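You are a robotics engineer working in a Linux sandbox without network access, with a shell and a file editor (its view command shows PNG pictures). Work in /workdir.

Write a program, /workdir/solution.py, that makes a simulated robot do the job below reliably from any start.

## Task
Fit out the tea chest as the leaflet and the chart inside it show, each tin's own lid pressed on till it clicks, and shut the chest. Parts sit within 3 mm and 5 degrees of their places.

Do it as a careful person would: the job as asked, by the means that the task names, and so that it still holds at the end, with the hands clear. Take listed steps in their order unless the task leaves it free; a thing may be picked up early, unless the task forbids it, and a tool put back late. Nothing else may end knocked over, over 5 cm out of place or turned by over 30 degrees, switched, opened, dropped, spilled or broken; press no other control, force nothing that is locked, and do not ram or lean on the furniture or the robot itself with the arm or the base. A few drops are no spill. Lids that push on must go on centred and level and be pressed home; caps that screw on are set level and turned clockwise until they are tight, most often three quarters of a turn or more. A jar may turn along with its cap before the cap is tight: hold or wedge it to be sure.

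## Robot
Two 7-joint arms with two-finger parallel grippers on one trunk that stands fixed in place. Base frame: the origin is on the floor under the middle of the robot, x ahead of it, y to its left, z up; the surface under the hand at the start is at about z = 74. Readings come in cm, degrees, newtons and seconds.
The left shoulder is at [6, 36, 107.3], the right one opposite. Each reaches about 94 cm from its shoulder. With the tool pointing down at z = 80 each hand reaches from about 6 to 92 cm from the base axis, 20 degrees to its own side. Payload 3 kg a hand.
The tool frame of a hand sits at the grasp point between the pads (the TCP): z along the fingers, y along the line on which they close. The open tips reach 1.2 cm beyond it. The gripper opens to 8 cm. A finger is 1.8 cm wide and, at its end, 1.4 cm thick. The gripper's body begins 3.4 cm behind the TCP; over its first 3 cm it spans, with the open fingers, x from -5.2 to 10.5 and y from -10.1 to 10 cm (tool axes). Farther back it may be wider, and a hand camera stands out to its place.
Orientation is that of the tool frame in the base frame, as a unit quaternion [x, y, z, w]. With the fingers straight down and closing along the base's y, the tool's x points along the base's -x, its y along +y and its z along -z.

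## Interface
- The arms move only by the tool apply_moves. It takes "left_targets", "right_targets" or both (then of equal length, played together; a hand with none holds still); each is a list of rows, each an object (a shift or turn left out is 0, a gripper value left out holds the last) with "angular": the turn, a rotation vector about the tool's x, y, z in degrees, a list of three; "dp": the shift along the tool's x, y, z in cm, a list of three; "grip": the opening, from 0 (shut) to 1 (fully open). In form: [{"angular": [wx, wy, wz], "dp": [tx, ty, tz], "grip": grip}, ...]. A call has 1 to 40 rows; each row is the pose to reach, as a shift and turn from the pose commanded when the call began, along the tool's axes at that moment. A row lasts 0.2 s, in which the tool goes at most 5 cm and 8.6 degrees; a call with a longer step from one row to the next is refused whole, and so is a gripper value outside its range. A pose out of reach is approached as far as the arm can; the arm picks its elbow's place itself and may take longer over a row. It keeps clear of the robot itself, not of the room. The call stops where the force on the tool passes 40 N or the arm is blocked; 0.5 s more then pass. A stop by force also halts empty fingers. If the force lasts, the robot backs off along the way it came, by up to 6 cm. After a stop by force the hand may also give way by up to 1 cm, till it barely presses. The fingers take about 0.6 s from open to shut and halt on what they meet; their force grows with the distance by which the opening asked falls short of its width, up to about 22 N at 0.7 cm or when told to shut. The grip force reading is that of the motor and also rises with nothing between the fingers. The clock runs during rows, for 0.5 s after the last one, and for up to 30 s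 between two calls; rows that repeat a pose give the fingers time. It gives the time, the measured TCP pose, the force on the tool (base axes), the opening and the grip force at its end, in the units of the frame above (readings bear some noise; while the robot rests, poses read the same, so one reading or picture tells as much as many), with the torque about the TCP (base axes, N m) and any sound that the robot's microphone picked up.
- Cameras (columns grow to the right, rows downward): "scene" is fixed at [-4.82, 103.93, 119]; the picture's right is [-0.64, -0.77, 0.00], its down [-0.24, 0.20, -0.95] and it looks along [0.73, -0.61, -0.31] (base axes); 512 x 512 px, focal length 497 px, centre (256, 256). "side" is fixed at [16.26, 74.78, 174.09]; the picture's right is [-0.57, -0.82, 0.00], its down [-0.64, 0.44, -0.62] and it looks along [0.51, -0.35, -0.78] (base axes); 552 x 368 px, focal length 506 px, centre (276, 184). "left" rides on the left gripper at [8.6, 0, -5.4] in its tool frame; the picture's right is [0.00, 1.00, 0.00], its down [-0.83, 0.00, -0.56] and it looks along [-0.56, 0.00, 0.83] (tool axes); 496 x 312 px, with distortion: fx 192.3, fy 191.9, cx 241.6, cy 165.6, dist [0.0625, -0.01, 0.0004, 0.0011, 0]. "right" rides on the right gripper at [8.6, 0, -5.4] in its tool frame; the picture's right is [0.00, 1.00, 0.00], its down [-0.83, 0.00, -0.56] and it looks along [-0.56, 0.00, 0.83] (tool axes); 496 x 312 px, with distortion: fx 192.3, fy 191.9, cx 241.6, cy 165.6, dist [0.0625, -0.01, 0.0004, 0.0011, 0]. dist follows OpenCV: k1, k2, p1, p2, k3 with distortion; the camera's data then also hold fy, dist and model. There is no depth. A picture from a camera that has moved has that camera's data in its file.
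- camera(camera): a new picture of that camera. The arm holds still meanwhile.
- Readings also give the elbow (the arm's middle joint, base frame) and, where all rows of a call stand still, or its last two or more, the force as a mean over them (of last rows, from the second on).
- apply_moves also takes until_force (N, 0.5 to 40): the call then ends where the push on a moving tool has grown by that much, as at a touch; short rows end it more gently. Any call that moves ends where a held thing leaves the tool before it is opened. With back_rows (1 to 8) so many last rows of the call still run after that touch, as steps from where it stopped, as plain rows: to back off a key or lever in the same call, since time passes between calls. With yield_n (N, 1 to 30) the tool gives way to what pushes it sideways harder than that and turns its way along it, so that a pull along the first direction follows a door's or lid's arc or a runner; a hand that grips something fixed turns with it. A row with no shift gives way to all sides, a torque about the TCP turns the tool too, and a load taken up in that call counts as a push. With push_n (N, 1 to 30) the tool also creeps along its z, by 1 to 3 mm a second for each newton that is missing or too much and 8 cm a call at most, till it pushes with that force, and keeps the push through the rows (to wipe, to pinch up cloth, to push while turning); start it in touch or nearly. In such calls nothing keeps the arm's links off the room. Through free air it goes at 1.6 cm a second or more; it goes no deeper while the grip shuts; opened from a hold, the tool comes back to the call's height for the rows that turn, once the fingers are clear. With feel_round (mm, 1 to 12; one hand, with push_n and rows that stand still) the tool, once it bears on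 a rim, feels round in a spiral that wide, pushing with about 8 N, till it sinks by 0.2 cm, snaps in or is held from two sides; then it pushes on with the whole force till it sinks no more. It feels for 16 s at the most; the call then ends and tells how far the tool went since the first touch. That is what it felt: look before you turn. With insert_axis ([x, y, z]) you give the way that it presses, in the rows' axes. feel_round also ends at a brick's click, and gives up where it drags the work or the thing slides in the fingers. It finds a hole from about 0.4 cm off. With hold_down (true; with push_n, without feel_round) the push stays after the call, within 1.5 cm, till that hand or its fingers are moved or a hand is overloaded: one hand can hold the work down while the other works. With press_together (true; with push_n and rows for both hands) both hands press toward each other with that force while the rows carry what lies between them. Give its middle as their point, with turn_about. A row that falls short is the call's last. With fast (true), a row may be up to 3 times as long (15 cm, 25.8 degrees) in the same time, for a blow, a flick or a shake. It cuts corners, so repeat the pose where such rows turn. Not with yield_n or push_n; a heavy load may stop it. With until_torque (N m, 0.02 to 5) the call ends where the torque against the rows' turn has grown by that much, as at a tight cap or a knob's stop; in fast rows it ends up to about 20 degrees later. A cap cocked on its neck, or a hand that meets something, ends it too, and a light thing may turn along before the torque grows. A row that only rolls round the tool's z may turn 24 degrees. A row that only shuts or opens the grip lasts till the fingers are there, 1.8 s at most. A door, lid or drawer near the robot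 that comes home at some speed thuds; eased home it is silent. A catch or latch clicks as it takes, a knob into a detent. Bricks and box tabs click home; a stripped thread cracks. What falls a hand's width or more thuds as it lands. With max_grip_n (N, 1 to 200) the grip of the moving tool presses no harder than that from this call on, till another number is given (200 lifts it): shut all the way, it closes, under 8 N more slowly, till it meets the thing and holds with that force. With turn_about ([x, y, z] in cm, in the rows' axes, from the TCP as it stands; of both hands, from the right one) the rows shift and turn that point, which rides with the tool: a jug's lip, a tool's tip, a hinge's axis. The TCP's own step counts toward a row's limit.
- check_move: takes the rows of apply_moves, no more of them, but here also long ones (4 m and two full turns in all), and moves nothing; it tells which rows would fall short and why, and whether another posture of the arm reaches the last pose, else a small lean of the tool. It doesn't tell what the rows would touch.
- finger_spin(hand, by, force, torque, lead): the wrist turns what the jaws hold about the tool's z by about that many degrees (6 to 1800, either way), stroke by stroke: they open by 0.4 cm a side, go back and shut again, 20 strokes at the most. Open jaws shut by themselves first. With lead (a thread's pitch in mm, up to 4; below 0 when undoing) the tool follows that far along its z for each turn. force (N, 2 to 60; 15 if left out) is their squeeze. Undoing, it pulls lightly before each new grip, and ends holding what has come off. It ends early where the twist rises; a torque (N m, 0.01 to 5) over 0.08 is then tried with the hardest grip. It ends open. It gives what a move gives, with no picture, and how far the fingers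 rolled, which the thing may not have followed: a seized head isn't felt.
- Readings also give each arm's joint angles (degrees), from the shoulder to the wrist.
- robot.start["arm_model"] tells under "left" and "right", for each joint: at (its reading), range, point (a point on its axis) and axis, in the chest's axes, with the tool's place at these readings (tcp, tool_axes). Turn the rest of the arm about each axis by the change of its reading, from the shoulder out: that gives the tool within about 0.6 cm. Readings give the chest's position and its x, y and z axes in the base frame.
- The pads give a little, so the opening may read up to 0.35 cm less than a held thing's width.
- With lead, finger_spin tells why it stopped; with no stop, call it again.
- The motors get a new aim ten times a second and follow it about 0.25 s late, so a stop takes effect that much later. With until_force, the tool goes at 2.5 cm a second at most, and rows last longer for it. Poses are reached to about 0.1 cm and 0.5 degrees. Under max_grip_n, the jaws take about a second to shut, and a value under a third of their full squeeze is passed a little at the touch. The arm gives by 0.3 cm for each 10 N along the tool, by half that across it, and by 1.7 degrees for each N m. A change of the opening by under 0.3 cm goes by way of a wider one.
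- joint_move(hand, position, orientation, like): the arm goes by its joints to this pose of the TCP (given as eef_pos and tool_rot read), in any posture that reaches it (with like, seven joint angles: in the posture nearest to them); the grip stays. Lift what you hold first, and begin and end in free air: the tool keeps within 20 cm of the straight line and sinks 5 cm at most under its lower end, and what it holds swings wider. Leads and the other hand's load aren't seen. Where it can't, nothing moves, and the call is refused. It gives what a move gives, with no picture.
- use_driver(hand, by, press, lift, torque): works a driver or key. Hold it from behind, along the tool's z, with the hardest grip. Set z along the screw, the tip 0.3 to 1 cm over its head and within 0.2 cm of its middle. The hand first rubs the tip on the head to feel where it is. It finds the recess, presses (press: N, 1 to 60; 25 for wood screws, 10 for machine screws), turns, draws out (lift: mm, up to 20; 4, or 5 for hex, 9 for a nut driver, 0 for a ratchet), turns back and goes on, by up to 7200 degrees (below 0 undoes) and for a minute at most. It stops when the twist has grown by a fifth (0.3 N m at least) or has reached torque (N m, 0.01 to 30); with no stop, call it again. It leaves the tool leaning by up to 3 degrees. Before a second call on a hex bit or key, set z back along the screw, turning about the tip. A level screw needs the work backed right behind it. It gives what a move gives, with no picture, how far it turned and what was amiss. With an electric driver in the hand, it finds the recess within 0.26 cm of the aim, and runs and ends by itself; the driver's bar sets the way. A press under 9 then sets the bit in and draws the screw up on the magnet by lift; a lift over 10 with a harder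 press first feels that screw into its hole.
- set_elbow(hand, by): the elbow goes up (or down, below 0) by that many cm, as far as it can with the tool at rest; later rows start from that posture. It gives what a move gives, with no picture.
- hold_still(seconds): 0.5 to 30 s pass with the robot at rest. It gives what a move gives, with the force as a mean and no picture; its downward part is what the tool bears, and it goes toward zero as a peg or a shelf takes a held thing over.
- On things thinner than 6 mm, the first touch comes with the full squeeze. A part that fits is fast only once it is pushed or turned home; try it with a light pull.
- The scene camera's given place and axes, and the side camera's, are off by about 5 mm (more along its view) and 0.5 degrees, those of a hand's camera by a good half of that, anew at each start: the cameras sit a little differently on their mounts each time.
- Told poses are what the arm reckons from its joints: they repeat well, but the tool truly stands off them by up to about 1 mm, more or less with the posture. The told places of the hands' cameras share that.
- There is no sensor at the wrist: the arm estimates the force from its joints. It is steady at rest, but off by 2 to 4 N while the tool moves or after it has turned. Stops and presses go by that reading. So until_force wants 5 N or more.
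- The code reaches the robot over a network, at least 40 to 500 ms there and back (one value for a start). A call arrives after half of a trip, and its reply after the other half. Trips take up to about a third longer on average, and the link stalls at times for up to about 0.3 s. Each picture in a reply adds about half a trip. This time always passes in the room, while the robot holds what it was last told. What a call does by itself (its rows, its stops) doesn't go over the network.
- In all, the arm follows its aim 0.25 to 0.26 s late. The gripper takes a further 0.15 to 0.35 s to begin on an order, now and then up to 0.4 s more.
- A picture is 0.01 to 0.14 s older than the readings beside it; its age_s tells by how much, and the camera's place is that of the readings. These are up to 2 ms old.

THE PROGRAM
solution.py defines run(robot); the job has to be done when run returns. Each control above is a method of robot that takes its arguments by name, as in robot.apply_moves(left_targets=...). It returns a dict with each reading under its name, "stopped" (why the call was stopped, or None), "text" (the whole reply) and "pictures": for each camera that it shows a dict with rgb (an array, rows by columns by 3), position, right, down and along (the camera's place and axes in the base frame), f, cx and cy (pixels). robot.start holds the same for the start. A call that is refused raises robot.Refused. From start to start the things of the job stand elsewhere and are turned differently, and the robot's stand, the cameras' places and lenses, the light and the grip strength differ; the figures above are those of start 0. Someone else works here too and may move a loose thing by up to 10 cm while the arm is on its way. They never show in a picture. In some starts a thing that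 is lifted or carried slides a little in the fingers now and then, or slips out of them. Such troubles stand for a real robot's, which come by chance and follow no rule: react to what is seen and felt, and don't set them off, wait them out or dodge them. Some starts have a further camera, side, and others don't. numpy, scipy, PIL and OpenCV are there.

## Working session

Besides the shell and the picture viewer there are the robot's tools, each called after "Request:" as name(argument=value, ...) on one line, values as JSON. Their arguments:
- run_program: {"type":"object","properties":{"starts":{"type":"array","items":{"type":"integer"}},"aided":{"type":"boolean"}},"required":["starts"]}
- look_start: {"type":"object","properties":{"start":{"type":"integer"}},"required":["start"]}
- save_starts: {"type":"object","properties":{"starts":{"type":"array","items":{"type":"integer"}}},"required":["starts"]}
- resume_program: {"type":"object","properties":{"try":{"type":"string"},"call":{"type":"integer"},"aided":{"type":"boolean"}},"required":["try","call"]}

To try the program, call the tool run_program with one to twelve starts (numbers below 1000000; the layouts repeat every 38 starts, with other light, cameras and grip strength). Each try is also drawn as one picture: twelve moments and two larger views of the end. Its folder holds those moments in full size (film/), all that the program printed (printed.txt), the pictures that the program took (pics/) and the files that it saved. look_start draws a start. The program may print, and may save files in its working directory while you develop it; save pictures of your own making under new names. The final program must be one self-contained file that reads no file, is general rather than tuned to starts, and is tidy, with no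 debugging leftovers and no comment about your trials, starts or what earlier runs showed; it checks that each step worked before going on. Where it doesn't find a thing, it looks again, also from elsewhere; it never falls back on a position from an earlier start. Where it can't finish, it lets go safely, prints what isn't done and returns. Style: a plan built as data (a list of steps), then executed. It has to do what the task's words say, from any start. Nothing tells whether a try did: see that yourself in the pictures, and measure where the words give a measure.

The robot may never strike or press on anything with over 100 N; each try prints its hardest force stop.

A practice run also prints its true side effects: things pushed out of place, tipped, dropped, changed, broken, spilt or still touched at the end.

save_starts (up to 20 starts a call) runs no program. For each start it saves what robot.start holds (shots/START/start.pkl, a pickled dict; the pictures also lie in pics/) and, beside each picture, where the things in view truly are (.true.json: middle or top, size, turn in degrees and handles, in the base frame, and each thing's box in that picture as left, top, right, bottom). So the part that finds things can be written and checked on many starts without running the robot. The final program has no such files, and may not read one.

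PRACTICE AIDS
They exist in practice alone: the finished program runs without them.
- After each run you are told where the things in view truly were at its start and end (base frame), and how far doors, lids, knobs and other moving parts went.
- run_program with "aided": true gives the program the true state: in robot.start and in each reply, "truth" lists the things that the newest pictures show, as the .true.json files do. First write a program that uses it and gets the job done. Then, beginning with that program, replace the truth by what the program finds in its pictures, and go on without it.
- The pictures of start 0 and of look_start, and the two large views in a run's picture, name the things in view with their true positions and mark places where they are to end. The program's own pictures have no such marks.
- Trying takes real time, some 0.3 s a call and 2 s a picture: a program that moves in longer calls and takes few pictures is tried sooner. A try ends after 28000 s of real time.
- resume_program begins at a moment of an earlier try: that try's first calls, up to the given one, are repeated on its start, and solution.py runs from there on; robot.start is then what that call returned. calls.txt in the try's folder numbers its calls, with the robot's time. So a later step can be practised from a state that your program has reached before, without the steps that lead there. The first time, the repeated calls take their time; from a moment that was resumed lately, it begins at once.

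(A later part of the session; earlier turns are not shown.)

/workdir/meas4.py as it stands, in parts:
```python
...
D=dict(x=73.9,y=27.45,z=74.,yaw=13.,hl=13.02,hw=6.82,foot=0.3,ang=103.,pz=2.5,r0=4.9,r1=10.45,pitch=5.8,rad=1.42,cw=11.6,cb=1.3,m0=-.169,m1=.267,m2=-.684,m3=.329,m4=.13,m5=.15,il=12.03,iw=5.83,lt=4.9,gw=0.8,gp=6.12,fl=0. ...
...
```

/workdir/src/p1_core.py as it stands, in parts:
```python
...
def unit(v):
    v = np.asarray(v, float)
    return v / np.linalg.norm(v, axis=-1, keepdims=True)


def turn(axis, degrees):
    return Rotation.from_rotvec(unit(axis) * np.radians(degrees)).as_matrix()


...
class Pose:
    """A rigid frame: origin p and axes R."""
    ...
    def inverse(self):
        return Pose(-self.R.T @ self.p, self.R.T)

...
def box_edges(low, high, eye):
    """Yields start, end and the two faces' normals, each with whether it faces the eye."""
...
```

View /workdir/tmp/a.png

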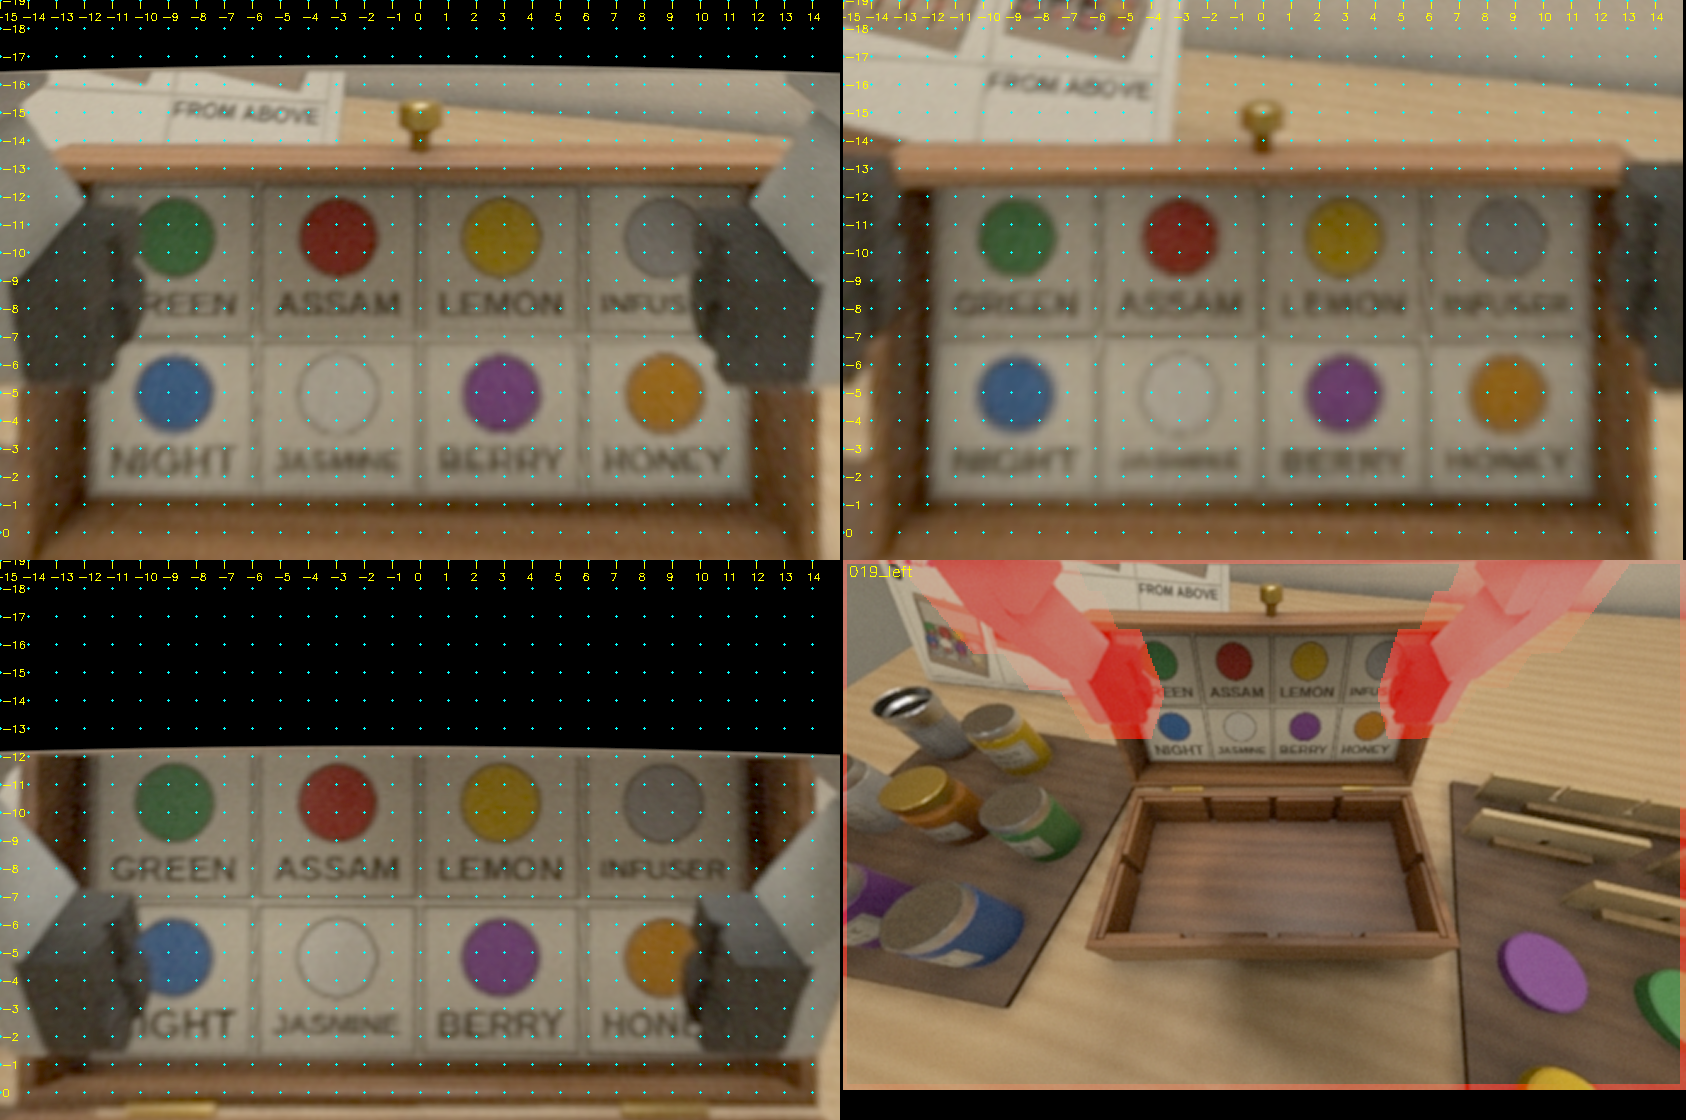

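```bash
cd /workdir; ls; cat src/p1_core.py
```

```text
ba.py
ba_r.py
camlib.py
crop.py
dev.py
lib0.py
lib1.py
meas1.py
meas2.py
meas3.py
meas4.py
mont.py
pics
reach.py
runs
shots
solution.py
src
start0
summ.py
tmp
from dataclasses import dataclass, field

import cv2
import numpy as np
from scipy.optimize import least_squares, linear_sum_assignment
from scipy.spatial.transform import Rotation

X, Y, Z = np.eye(3)


# ------------------------------------------------------------------ geometry

def unit(v):
    v = np.asarray(v, float)
    return v / np.linalg.norm(v, axis=-1, keepdims=True)


def turn(axis, degrees):
    return Rotation.from_rotvec(unit(axis) * np.radians(degrees)).as_matrix()


def wrap(degrees, period=360.0):
    return (degrees + period / 2) % period - period / 2


class Pose:
    """A rigid frame: origin p and axes R."""

    def __init__(self, p=(0, 0, 0), R=np.eye(3)):
        self.p, self.R = np.array(p, float), R

    @staticmethod
    def flat(x, y, z, yaw=0.0):
        return Pose((x, y, z), turn(Z, yaw))

    def __call__(self, points):
        return np.asarray(points, float) @ self.R.T + self.p

    def __mul__(self, other):
        return Pose(self(other.p), self.R @ other.R)

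    def inverse(self):
        return Pose(-self.R.T @ self.p, self.R.T)

    def moved(self, shift):
        return Pose(self.p + shift, self.R)

    def nudged(self, step):
        """Shifted (cm) and turned (degrees) along and about its own axes."""
        return self * Pose(step[:3], Rotation.from_rotvec(step[3:], degrees=True).as_matrix())

    def spin(self):
        return Rotation.from_matrix(self.R).as_rotvec(degrees=True)

    @property
    def yaw(self):
        return np.degrees(np.arctan2(self.R[1, 0], self.R[0, 0]))

    @property
    def tilt(self):
        return np.degrees(np.arccos(np.clip(self.R[2, 2], -1, 1)))


def tool(point, yaw=0.0, pitch=0.0):
    """Fingers down and camera towards the robot, then turned by yaw.
    A positive pitch points the fingers away from the camera's side."""
    return Pose(point, turn(Z, yaw) @ np.diag([-1.0, 1.0, -1.0]) @ turn(Y, -pitch))


def corners(low, high):
    return np.array([[x, y, z] for x in (low[0], high[0]) for y in (low[1], high[1])
                     for z in (low[2], high[2])], float)


# ------------------------------------------------------------------- pictures

class View:
    """A hand camera's picture with its lens and the state of the hand."""

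    def __init__(self, picture, hand):
        self.hand, self.tool, self.opening = hand, hand.pose, hand.opening
        self.rgb = np.asarray(picture["rgb"], np.float32)
        self.smooth = cv2.GaussianBlur(self.rgb, (0, 0), 0.7)
        u, _, v = np.linalg.svd(np.array([picture[k] for k in ("right", "down", "along")], float).T)
        self.told = Pose(picture["position"], u @ v)
        self.focal = np.array([picture["f"], picture.get("fy", picture["f"])])
        self.centre = np.array([picture["cx"], picture["cy"]]) - 0.5
        self.dist = np.array(picture.get("dist", np.zeros(5)), float)
        self.free = self.without_fingers()

    @property
    def camera(self):
        return self.told * self.hand.mount

    def project(self, points):
        q = self.camera.inverse()(points)
        depth = np.maximum(q[..., 2], 0.05)
        x, y = np.clip(q[..., 0] / depth, -1.8, 1.8), np.clip(q[..., 1] / depth, -1.8, 1.8)
        k1, k2, p1, p2, k3 = self.dist
        r2 = x * x + y * y
        gain = 1 + r2 * (k1 + r2 * (k2 + r2 * k3))
        bent = np.stack([x * gain + 2 * p1 * x * y + p2 * (r2 + 2 * x * x),
                         y * gain + p1 * (r2 + 2 * y * y) + 2 * p2 * x * y], -1)
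        return bent * self.focal + self.centre

    def without_fingers(self):
        mask = np.ones(self.rgb.shape[:2], np.uint8)
        for side in (-1, 1):
            for low, high in (((-1, -0.1, -0.8), (1, 1.5, 1.3)), ((-1.1, 0.6, -1.7), (1.1, 2.2, -0.5)),
                              ((-1.2, 1.0, -3.4), (1.2, 2.8, -1.5))):
                box = (corners(low, high) + Y * self.opening / 2) * (1, side, 1)
                pixels = np.round(self.project(self.tool(box))).astype(np.int32)
                cv2.fillConvexPoly(mask, cv2.convexHull(pixels), 0)
        mask[[0, -1]], mask[:, [0, -1]] = 0, 0
        return cv2.erode(mask, np.ones((5, 5), np.uint8))

    def sample(self, image, pixels):
        """Values of an image of this view at an array of pixels; zero outside."""
        flat = pixels.reshape(-1, 2).astype(np.float32)
        padded = np.concatenate([flat, np.zeros((-len(flat) % 1024, 2), np.float32)])
        values = cv2.remap(image, padded.reshape(-1, 1024, 2), None, cv2.INTER_LINEAR)
        return values.reshape(len(padded), -1)[:len(flat)].reshape(pixels.shape[:-1] + image.shape[2:])

    def sees(self, points):
        return self.sample(self.free, self.project(points)) > 0

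    def colours(self, points):
        """The colours at those of the points that are in view."""
        return self.sample(self.smooth, self.project(points))[self.sees(points)]


# ------------------------------------------------ fitting outlines to pictures

def line(start, end, bright, signed=True, step=0.4):
    """Edge samples, one a row: place, tangent, way to the brighter side, whether that is known."""
    start, end = np.asarray(start, float), np.asarray(end, float)
    n = max(2, int(np.linalg.norm(end - start) / step))
    places = start + np.outer((np.arange(n) + 0.5) / n, end - start)
    return np.hstack([places, np.tile([*unit(end - start), *bright, signed], (n, 1))])


def ring(centre, radius, outward, signed=True, n=40):
    """Samples of a level circle; outward is 1 where it is brighter outside, -1 where inside."""
    a = np.arange(n) * 2 * np.pi / n
    out = np.stack([np.cos(a), np.sin(a), 0 * a], 1)
    return np.hstack([centre + radius * out, np.cross(Z, out), outward * out, np.full((n, 1), signed)])


def placed(edges, pose):
    return np.hstack([pose(edges[:, :3]), edges[:, 3:6] @ pose.R.T, edges[:, 6:9] @ pose.R.T, edges[:, 9:]])


def box_edges(low, high, eye):
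    """Yields start, end and the two faces' normals, each with whether it faces the eye."""
    bounds = np.array([low, high], float)
    for along in range(3):
        i, j = (k for k in range(3) if k != along)
        for a in (0, 1):
            for b in (0, 1):
                ends = bounds.copy()
                ends[:, i], ends[:, j] = bounds[a, i], bounds[b, j]
                normals = np.eye(3)[i] * (2 * a - 1), np.eye(3)[j] * (2 * b - 1)
                yield ends[0], ends[1], [(n, n @ unit(eye - ends.mean(0))) for n in normals]


@dataclass
class Fit:
    pose: Pose
    support: float      # share of the samples in view that lie on an edge
    count: int          # number of those that do


def match(view, edges, span, image):
    """Looks across each sample, up to span pixels, for the edge in the image.
    Gives the samples in view, the pixels found, the way across, and whether an edge is there."""
    edges = edges[view.sees(edges[:, :3])]
    if not len(edges):
        return edges, np.zeros((0, 2)), np.zeros((0, 2)), np.zeros(0, bool)
    at = view.project(edges[:, :3])
    along = unit(view.project(edges[:, :3] + 0.02 * edges[:, 3:6]) - at + 1e-9)
    across = along[:, ::-1] * (1, -1)
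    brighter = view.project(edges[:, :3] + 0.02 * edges[:, 6:9]) - at
    across *= np.where(np.sum(across * brighter, 1) < 0, -1, 1)[:, None]
    steps = np.arange(-span - 1.5, span + 1.6, 0.5)
    grid = (at[:, None, None] + steps[:, None, None] * across[:, None, None]
            + np.array([-1.0, 0, 1])[:, None] * along[:, None, None])
    profile = view.sample(image, grid).mean(2).reshape(len(at), len(steps), -1)
    slope, steps = (profile[:, 4:] - profile[:, :-4]) / 2, steps[2:-2]
    strength = np.where(edges[:, 9:] > 0, slope.mean(2), np.sqrt((slope ** 2).mean(2)))
    left, mid, right = strength[:, :-2], strength[:, 1:-1], strength[:, 2:]
    peaks = np.where((mid >= left) & (mid > right), mid, 0)
    best = np.argmax(peaks / (1 + (steps[1:-1] / span) ** 2), 1)
    row = np.arange(len(at)), best
    shift = 0.25 * (right[row] - left[row]) / np.maximum(2 * mid[row] - left[row] - right[row], 1e-6)
    found = at + (steps[1:-1][best] + np.clip(shift, -0.5, 0.5))[:, None] * across
    return edges, found, across, (peaks[row] > MIN_EDGE) & (view.sample(view.free, found) > 0)


MIN_EDGE = 1.6


def fit(views, outline, pose, sigma, spans=(5, 3, 2, 2), image=lambda view: view.smooth, calibrate=False):
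    """Moves pose until outline(eye) lies on the edges in the views. sigma tells how far the pose
    may be off along and about its axes. With calibrate, the camera's mount is fitted along."""
    hand, sigma = views[0].hand, np.array([*sigma, *(MOUNT_SIGMA if calibrate else [0] * 6)], float)
    free, first, mount = sigma > 0, pose, hand.mount
    images, x = [image(view) for view in views], np.zeros(np.count_nonzero(sigma))

    def apply(x):
        step = np.zeros(12)
        step[free] = x * sigma[free]
        hand.mount = mount.nudged(step[6:])
        return first.nudged(step[:6])

    def misses(x):
        now = apply(x)
        return np.concatenate([np.sum((view.project(now(places)) - found) * across, 1)
                               for view, places, found, across in pairs])

    for span in spans:
        pairs, seen, back = [], 0, pose.inverse()
        for view, values in zip(views, images):
            edges, found, across, ok = match(view, placed(outline(back(view.camera.p)), pose), span, values)
            pairs.append((view, back(edges[ok, :3]), found[ok], across[ok]))
            seen += len(edges)
        for _ in range(4):
            miss = misses(x)
            slopes = np.stack([misses(x + 1e-3 * e) - miss for e in np.eye(len(x))], 1) / 1e-3
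            weighted = slopes.T / (1 + (miss / (0.22 * span)) ** 2) ** 2
            x = x - np.linalg.solve(weighted @ slopes + np.eye(len(x)), weighted @ miss + x)
        pose = apply(x)
    count = np.count_nonzero(np.abs(misses(x)) < 1.0)
    return Fit(pose, count / max(seen, 1), count)


MOUNT_SIGMA = (0.5, 0.5, 0.7, 0.5, 0.5, 0.5)
```

```bash
cd /workdir; cat dev.py; cat meas4.py; cat lib1.py; cat reach.py
```

```text
import json, glob, cv2, numpy as np, os, sys
from scipy.spatial.transform import Rotation
def build(parts=None):
    fs=parts or sorted(glob.glob('/workdir/src/p*.py'))
    return '\n\n'.join(open(f).read() for f in fs)
exec(build())
CAM=Pose((8.6,0,-5.4),np.array([[0,1,0],[-.8277,0,-.5612],[-.5612,0,.8277]]).T)
u,_,v=np.linalg.svd(CAM.R); CAM.R=u@v
class FakeHand:
    def __init__(s,m=None): s.mount=Pose().nudged(np.zeros(6) if m is None else np.array(m,float)); s.opening=8.
def load(f,hand,opening=8.):
    f=f[:-4] if f.endswith('.png') else f
    d=json.load(open(f+'.json')); d['rgb']=cv2.imread(f+'.png')[...,::-1]
    u,_,v=np.linalg.svd(np.array([d[k] for k in ("right","down","along")],float).T)
    hand.pose=Pose(d['position'],u@v)*CAM.inverse(); hand.opening=opening
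    w=View(d,hand); w.name=f; return w
def draw(view,edges=None,s=3,span=None,image=None,pts=None,gamma=0.7,mask=False):
    im=cv2.resize(view.rgb[...,::-1],None,fx=s,fy=s,interpolation=cv2.INTER_CUBIC).clip(0,255)
    im=(255*(im/255.)**gamma).astype('uint8').copy()
    if mask: im[cv2.resize(view.free,None,fx=s,fy=s,interpolation=cv2.INTER_NEAREST)==0,2]=200
    def dot(p,c): cv2.circle(im,tuple(int(round(16*((a+.5)*s-.5))) for a in p),14,c,-1,cv2.LINE_AA,4)
    if edges is not None and len(edges):
        if span:
            e,found,ac,ok=match(view,edges,span,view.smooth if image is None else image)
            at=view.project(e[:,:3])
            for p,q,k in zip(at,found,ok): dot(p,(0,255,0) if k and np.linalg.norm(p-q)<1 else (0,0,255))
        else:
            for p in view.project(edges[:,:3]): dot(p,(0,255,0))
    if pts is not None:
        for p in view.project(np.array(pts)).reshape(-1,2): dot(p,(255,255,0))
    im=cv2.rotate(im,cv2.ROTATE_180)
    cv2.putText(im,view.name.split('/')[-1],(5,16),0,0.5,(0,255,255),1)
    return im
def sheet(ims,cols,out='tmp/a.png'):
    ims=list(ims)
    H=max(i.shape[0] for i in ims); W=max(i.shape[1] for i in ims)
    ims=[cv2.copyMakeBorder(i,0,H-i.shape[0],0,W-i.shape[1],0) for i in ims]
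    while len(ims)%cols: ims.append(np.zeros_like(ims[0]))
    cv2.imwrite(out,np.vstack([np.hstack(ims[i:i+cols]) for i in range(0,len(ims),cols)]))
def rect(view,o,u,v,ur,vr,ppc,step=1):
    import camlib
    a=np.arange(ur[0],ur[1],1/ppc); b=np.arange(vr[0],vr[1],1/ppc)
    P=np.array(o,float)+a[None,:,None]*np.array(u,float)+b[:,None,None]*np.array(v,float)
    m=view.project(P).astype('float32')
    return camlib.grid(cv2.remap(view.rgb[...,::-1].copy(),m,None,cv2.INTER_CUBIC).clip(0,255).astype('uint8'),ur,vr,ppc,step)
from dev import *
h=FakeHand([-0.169,0.267,-0.684,0.329,0.13,0.15])
fs=sorted(glob.glob('runs/005_start0/pics/*_left.png'))[1:]+['runs/003_start0/pics/%03d_left'%i for i in (13,16,18)]+['runs/004_start0/pics/%03d_left'%i for i in (12,15)]
V=[load(f,h) for f in fs]
D=dict(x=73.9,y=27.45,z=74.,yaw=13.,hl=13.02,hw=6.82,foot=0.3,ang=103.,pz=2.5,r0=4.9,r1=10.45,pitch=5.8,rad=1.42,cw=11.6,cb=1.3,m0=-.169,m1=.267,m2=-.684,m3=.329,m4=.13,m5=.15,il=12.03,iw=5.83,lt=4.9,gw=0.8,gp=6.12,fl=0.9,ld=3.1,l0=0.25,l1=13.85)
K=list(D)
def model(D,eye):
    E=[]
    for a,b,((n1,f1),(n2,f2)) in box_edges((-D['hw'],-D['hl'],D['foot']),(D['hw'],D['hl'],5.4),eye):
        if a[0]>0 and b[0]>0 and a[1]!=b[1]: continue
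        if (f1>0)!=(f2>0): E.append(line(a,b,n1+n2,step=0.77))
        elif f1>0 and n2[2]>0: E.append(line(a,b,-n1,step=0.77))
    # liner tops seen with their inner faces
    if eye[0]<5:
        for y0,y1 in ((-11.5,-6.8),(-5.4,-.7),(.7,5.4),(6.8,11.5)):
            E.append(line((D['iw'],y0,D['lt']),(D['iw'],y1,D['lt']),X,step=.77))
            if eye[2]>12 and eye[0]>-11: E.append(line((D['iw'],y0,D['fl']),(D['iw'],y1,D['fl']),-X,step=.77))
        for g in (-1,0,1):
            for s in (-1,1):
                if (g*D['gp']-eye[1])*s<=1: E.append(line((D['iw'],g*D['gp']+s*D['gw']/2,1.5),(D['iw'],g*D['gp']+s*D['gw']/2,4.5),s*Y,step=.41))
    for s in (-1,1):
        if eye[1]*s<10:
            for x0,x1 in ((-5.2,-.7),(.7,5.2)):
                E.append(line((x0,s*D['il'],D['lt']),(x1,s*D['il'],D['lt']),s*Y,step=.77))
                if eye[2]>12 and eye[1]*s<5 and (x0>0 or eye[0]>-8): E.append(line((x0,s*D['il'],D['fl']),(x1,s*D['il'],D['fl']),-s*Y,step=.77))
    lid=Pose((7.05,0,5.45),turn(Y,D['ang']))
    if abs(eye[1])<17 and eye[0]<2:
        L=[ring((-r,(c-1.5)*D['pitch'],D['pz']),D['rad'],1,n=20) for r in (D['r0'],D['r1']) for c in range(4)]
        L.append(line((-D['cb'],-11,D['pz']),(-D['cb'],11,D['pz']),-X,step=.77))
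        for s in (-1,1): 
            if eye[1]*s<11: L.append(line((-2,s*D['cw'],D['pz']),(-11,s*D['cw'],D['pz']),-s*Y,step=.77))
        E.append(placed(np.vstack(L),lid))
    e=lid.inverse()(eye)
    for a,b,((n1,f1),(n2,f2)) in box_edges((-D['l1'],-D['hl'],0.05),(-D['l0'],D['hl'],D['ld']),e):
        if a[0]>-1 and b[0]>-1 and a[1]!=b[1]: continue
        if (f1>0)!=(f2>0): E.append(placed(line(a,b,n1+n2,step=0.77),lid))
    return placed(np.vstack(E),Pose.flat(D['x'],D['y'],D['z'],D['yaw']))
def setm(D): h.mount=Pose().nudged(np.array([D['m%d'%i] for i in range(6)]))
for span in (3,2,1.5,1.5):
    setm(D); C=Pose.flat(D['x'],D['y'],D['z'],D['yaw']); pr=[]
    for v in V:
        eye=C.inverse()(v.camera.p); E=model(D,eye); sel=np.flatnonzero(v.sees(E[:,:3]))
        e,found,ac,ok=match(v,E,span,v.smooth); pr.append((v,eye,sel[ok],found[ok],ac[ok]))
    def res(x):
        d=dict(zip(K,x)); setm(d)
        return np.concatenate([np.sum((v.project(model(d,eye)[s,:3])-f)*a,1) for v,eye,s,f,a in pr])
    r=least_squares(res,[D[k] for k in K],loss='cauchy',f_scale=0.3,max_nfev=6); D=dict(zip(K,r.x))
    print(len(r.fun),np.median(abs(r.fun)))
print({k:round(float(v),3) for k,v in D.items()})
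setm(D); sheet([draw(v,model(D,eye),2,1.5) for v,eye,*_ in [pr[i] for i in (1,2,5,6,7,17)]],2)
for v,eye,*_ in pr:
    E=model(D,eye); C=Pose.flat(D['x'],D['y'],D['z'],D['yaw'])
    f=fit([v],lambda e:placed(E,C.inverse()),C,(1,1,0,0,0,2),spans=(2,1.5)); print(v.name[-25:],(f.pose.p-C.p).round(3),round(f.pose.yaw-C.yaw,2),round(f.support,2),f.count)
import numpy as np, time
from scipy.spatial.transform import Rotation as Rot
Z=np.array([0,0,1.])
def turn(axis,deg): 
    a=np.array(axis,float); return Rot.from_rotvec(a/np.linalg.norm(a)*np.radians(deg)).as_matrix()
def down(yaw=0., pitch=0., roll=0.):
    return turn(Z,yaw)@np.diag([-1.,1,-1])@turn([0,1,0],-pitch)@turn([1,0,0],roll)
def look(c, target, up=(0,0,1)):
    a=np.array(target,float)-c; a/=np.linalg.norm(a)
    d=np.array(up,float); d-=a*(a@d); d/=np.linalg.norm(d)
    C=np.array([[0,1,0],[-.8277,0,-.5612],[-.5612,0,.8277]]).T
    R=np.array([np.cross(d,a),d,a]).T@C.T
    return np.array(c)-R@np.array([8.6,0,-5.4]),R
class Arm:
    def __init__(s,robot,hand):
        s.r=robot; s.h=hand; s.last=robot.start
    def pose(s):
        return np.array(s.last[s.h+'_eef_pos'],float), Rot.from_quat(s.last[s.h+'_tool_rot']).as_matrix()
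    def path(s,ways,grip=None,step=4.,astep=7.,hold=0,**kw):
        p0,R0=s.pose(); rows=[]; pa,Ra=p0,R0
        for p,R in ways:
            p=np.array(p,float); R=Ra if R is None else R
            w=Rot.from_matrix(Ra.T@R).as_rotvec()
            n=int(max(1,np.ceil(np.linalg.norm(p-pa)/step),np.ceil(np.degrees(np.linalg.norm(w))/astep)))
            for i in range(1,n+1):
                q=pa+(p-pa)*i/n; Q=Ra@Rot.from_rotvec(w*i/n).as_matrix()
                rows.append(dict(dp=list(R0.T@(q-p0)),angular=list(np.degrees(Rot.from_matrix(R0.T@Q).as_rotvec()))))
            pa,Ra=p,R
        rows+=[dict(rows[-1]) for _ in range(hold)]
        if grip is not None:
            for r in rows: r['grip']=grip/8
        s.last=s.r.apply_moves(**{s.h+'_targets':rows},**kw)
        s.goal=(pa,Ra)
        return s.last
    def go(s,p,R=None,**kw): return s.path([(p,R)],**kw)
    def by(s,d,**kw): return s.go(s.pose()[0]+d,None,**kw)
    def grip(s,w,**kw):
        s.last=s.r.apply_moves(**{s.h+'_targets':[dict(grip=w/8)]},**kw); return s.last
    def err(s):
        p,R=s.pose(); return (p-s.goal[0]).round(2), np.degrees(Rot.from_matrix(R@s.goal[1].T).as_rotvec()).round(2)
    def say(s,tag=''):
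        r=s.last; h=s.h
        extra=[l for l in r['text'].split('\n') if not l.startswith(('left_','right_','chest ','time_s','left joints','right joints'))]
        print(tag,h,'t',r['time_s'],'p',r[h+'_eef_pos'],'err',*s.err(),'F',r[h+'_wrist_force'],'w',r[h+'_grip_width'],r[h+'_grip_force'],'stop',r['stopped'],extra)
    def pic(s,cam=None):
        r=s.r.camera(camera=cam or s.h); s.truth=r.get('truth'); return r['pictures'][cam or s.h]
    def show(s,*names):
        for t in s.truth or []:
            if any(n in t['name'] for n in names): print('   ',t['name'],t['centre'],t['yaw'],t['tilt'],t['foot_top_z'])
def chest_frame(x,y,yaw):
    a=np.radians(yaw); f=np.array([np.cos(a),np.sin(a),0]); l=np.array([-np.sin(a),np.cos(a),0])
    return lambda X,Y,H: np.array([x,y,0])+f*X+l*Y+Z*H
def plate_grasp(c,yaw,side,off,phi,psi,zg=3.3):
    """side=+1: fingers lean to +y (right arm), camera behind"""
    u=turn(Z,yaw)@[0,1,0]; n=turn(Z,yaw)@[1,0,0]
    T=turn(u,-psi); R=T@down(yaw+90*side,phi)
    p=np.array([c[0],c[1],75.4])+u*off+T@Z*(zg-0.5)
    return p,R,T,n
import pickle, json, glob, numpy as np
S={'left':np.array([6,36,107.3]),'right':np.array([6,-36,107.3])}
def wd(h,p,z):
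    r=p-20.7*z-S[h]; a=r@z; return np.hypot(a,np.sqrt(r@r-a*a)-8.8)
def things(s):
    return json.load(open(f'shots/{s}/pics/000_scene.true.json'))['things']
def need(h,t,off,phi,lim=71.2,zg=78.2):
    a=np.radians(t['yaw']); u=np.array([np.cos(a),np.sin(a),0]); 
    if u[1]<0: u=-u
    n=np.array([u[1],-u[0],0]); sg=1 if h=='right' else -1
    for psi in range(0,45):
        ps,ph=np.radians(psi),np.radians(phi)
        d=-np.array([0,0,1.])*np.cos(ps)+n*np.sin(ps)
        p=np.array(t['centre'][:2]+[74.9+0.5])-sg*u*off-d*(zg-75.4)
        z=d*np.cos(ph)+sg*u*np.sin(ph)
        if wd(h,p,z)<lim: return psi
    return 99
if __name__=='__main__':
  for s in range(38):
    T=things(s); D=[t for t in T if 'divider' in t['name']]
    print(s,D[0]['yaw'],'long R',[need('right',D[0],o,p) for o,p in ((10.5,0),(10.5,15),(10.5,30),(7,15),(3,15))],
      '| farL L',[need('left',D[1],o,p) for o,p in ((2,0),(2,15),(2,25),(4.5,25))],'R',[need('right',D[1],o,p) for o,p in ((4.5,15),(4.5,30))],
      '| farR R',[need('right',D[2],o,p) for o,p in ((2,0),(2,15),(4.5,15))],'| front L',[need('left',D[3],o,p) for o,p in ((2,0),(2,10),(2,20),(4,10))])
```

```bash
cd /workdir; python - <<'E'
s=open('meas4.py').read()
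s=s.replace("K=list(D)\n","""K=list(D)
def line(start,end,bright,signed=True,step=0.4):
    start,end=np.asarray(start,float),np.asarray(end,float)
    L=np.linalg.norm(end-start); n=30 if L>17 else 16 if L>7.5 else 6
    places=start+np.outer((np.arange(n)+0.5)/n,end-start)
    return np.hstack([places,np.tile([*unit(end-start),*bright,signed],(n,1))])
""")
open('meas4.py','w').write(s)
E
time python meas4.py
```

```text
Traceback (most recent call last):
  File "/workdir/meas4.py", line 52, in <module>
    r=least_squares(res,[D[k] for k in K],loss='cauchy',f_scale=0.3,max_nfev=6); D=dict(zip(K,r.x))
  File "/workdir/meas4.py", line 51, in res
    return np.concatenate([np.sum((v.project(model(d,eye)[s,:3])-f)*a,1) for v,eye,s,f,a in pr])
                                             ~~~~~~~~~~~~^^^^^^
IndexError: index 471 is out of bounds for axis 0 with size 466

real	0m1.878s
user	0m1.776s
sys	0m0.188s
```

```bash
cd /workdir; python - <<'E'
s=open('meas4.py').read()
s=s.replace("def model(D,eye):\n","""D0=dict(D)
def be(lo,hi,e,lo0,hi0,e0):
    for (a,b,_),(_,_,f) in zip(box_edges(lo,hi,e),box_edges(lo0,hi0,e0)): yield a,b,f
def model(D,eye):
""")
s=s.replace("box_edges((-D['hw'],-D['hl'],D['foot']),(D['hw'],D['hl'],5.4),eye)","be((-D['hw'],-D['hl'],D['foot']),(D['hw'],D['hl'],5.4),eye,(-6.8,-13,.3),(6.8,13,5.4),eye)")
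s=s.replace("box_edges((-D['l1'],-D['hl'],0.05),(-D['l0'],D['hl'],D['ld']),e)","be((-D['l1'],-D['hl'],0.05),(-D['l0'],D['hl'],D['ld']),e,(-13.85,-13,.05),(-.25,13,3.1),Pose((7.05,0,5.45),turn(Y,103)).inverse()(eye))")
s=s.replace("if (g*D['gp']-eye[1])*s<=1","if (g*6.12-eye[1])*s<=1")
open('meas4.py','w').write(s)
E
time python meas4.py
```

```text
4778 0.28939438093607034
4716 0.2233985687836846
4612 0.21713082520316027
4607 0.21742485569613162
{'x': 73.967, 'y': 27.439, 'z': 73.895, 'yaw': 13.114, 'hl': 13.072, 'hw': 6.92, 'foot': 0.229, 'ang': 103.683, 'pz': 2.747, 'r0': 4.915, 'r1': 10.535, 'pitch': 5.909, 'rad': 1.476, 'cw': 11.857, 'cb': 1.279, 'm0': -0.17, 'm1': 0.26, 'm2': -0.702, 'm3': 0.345, 'm4': 0.031, 'm5': 0.107, 'il': 12.094, 'iw': 5.823, 'lt': 5.194, 'gw': 0.673, 'gp': 6.174, 'fl': 1.125, 'ld': 3.219, 'l0': 0.164, 'l1': 13.848}
/005_start0/pics/005_left [ 0.    -0.004  0.   ] -0.05 0.85 330
/005_start0/pics/007_left [0.007 0.021 0.   ] -0.07 0.77 234
/005_start0/pics/010_left [-0.008  0.009  0.   ] 0.01 0.59 130
/005_start0/pics/012_left [-0.003 -0.022  0.   ] 0.01 0.64 107
/005_start0/pics/014_left [-0.007 -0.002  0.   ] -0.04 0.64 110
/005_start0/pics/017_left [-0.015  0.009  0.   ] -0.03 0.77 209
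/005_start0/pics/019_left [ 0.011 -0.014  0.   ] -0.01 0.89 355
/005_start0/pics/021_left [ 0.001 -0.008  0.   ] -0.02 0.87 341
/005_start0/pics/024_left [-0.008  0.005  0.   ] 0.04 0.81 162
/005_start0/pics/026_left [ 0.008 -0.007  0.   ] 0.01 0.85 393
/005_start0/pics/029_left [-0.004  0.024  0.   ] -0.02 0.82 363
/005_start0/pics/031_left [ 0.004 -0.003  0.   ] -0.05 0.81 162
/005_start0/pics/034_left [-0.005  0.005  0.   ] -0.06 0.91 404
/003_start0/pics/013_left [-0.001 -0.01   0.   ] -0.01 0.9 337
/003_start0/pics/016_left [0.015 0.009 0.   ] -0.07 0.81 215
/003_start0/pics/018_left [0.003 0.018 0.   ] -0.02 0.82 296
/004_start0/pics/012_left [ 0.006 -0.018  0.   ] 0.11 0.84 113
/004_start0/pics/015_left [-0.013 -0.002  0.   ] -0.02 0.79 140
real	0m24.977s
user	0m26.650s
sys	0m0.153s
```

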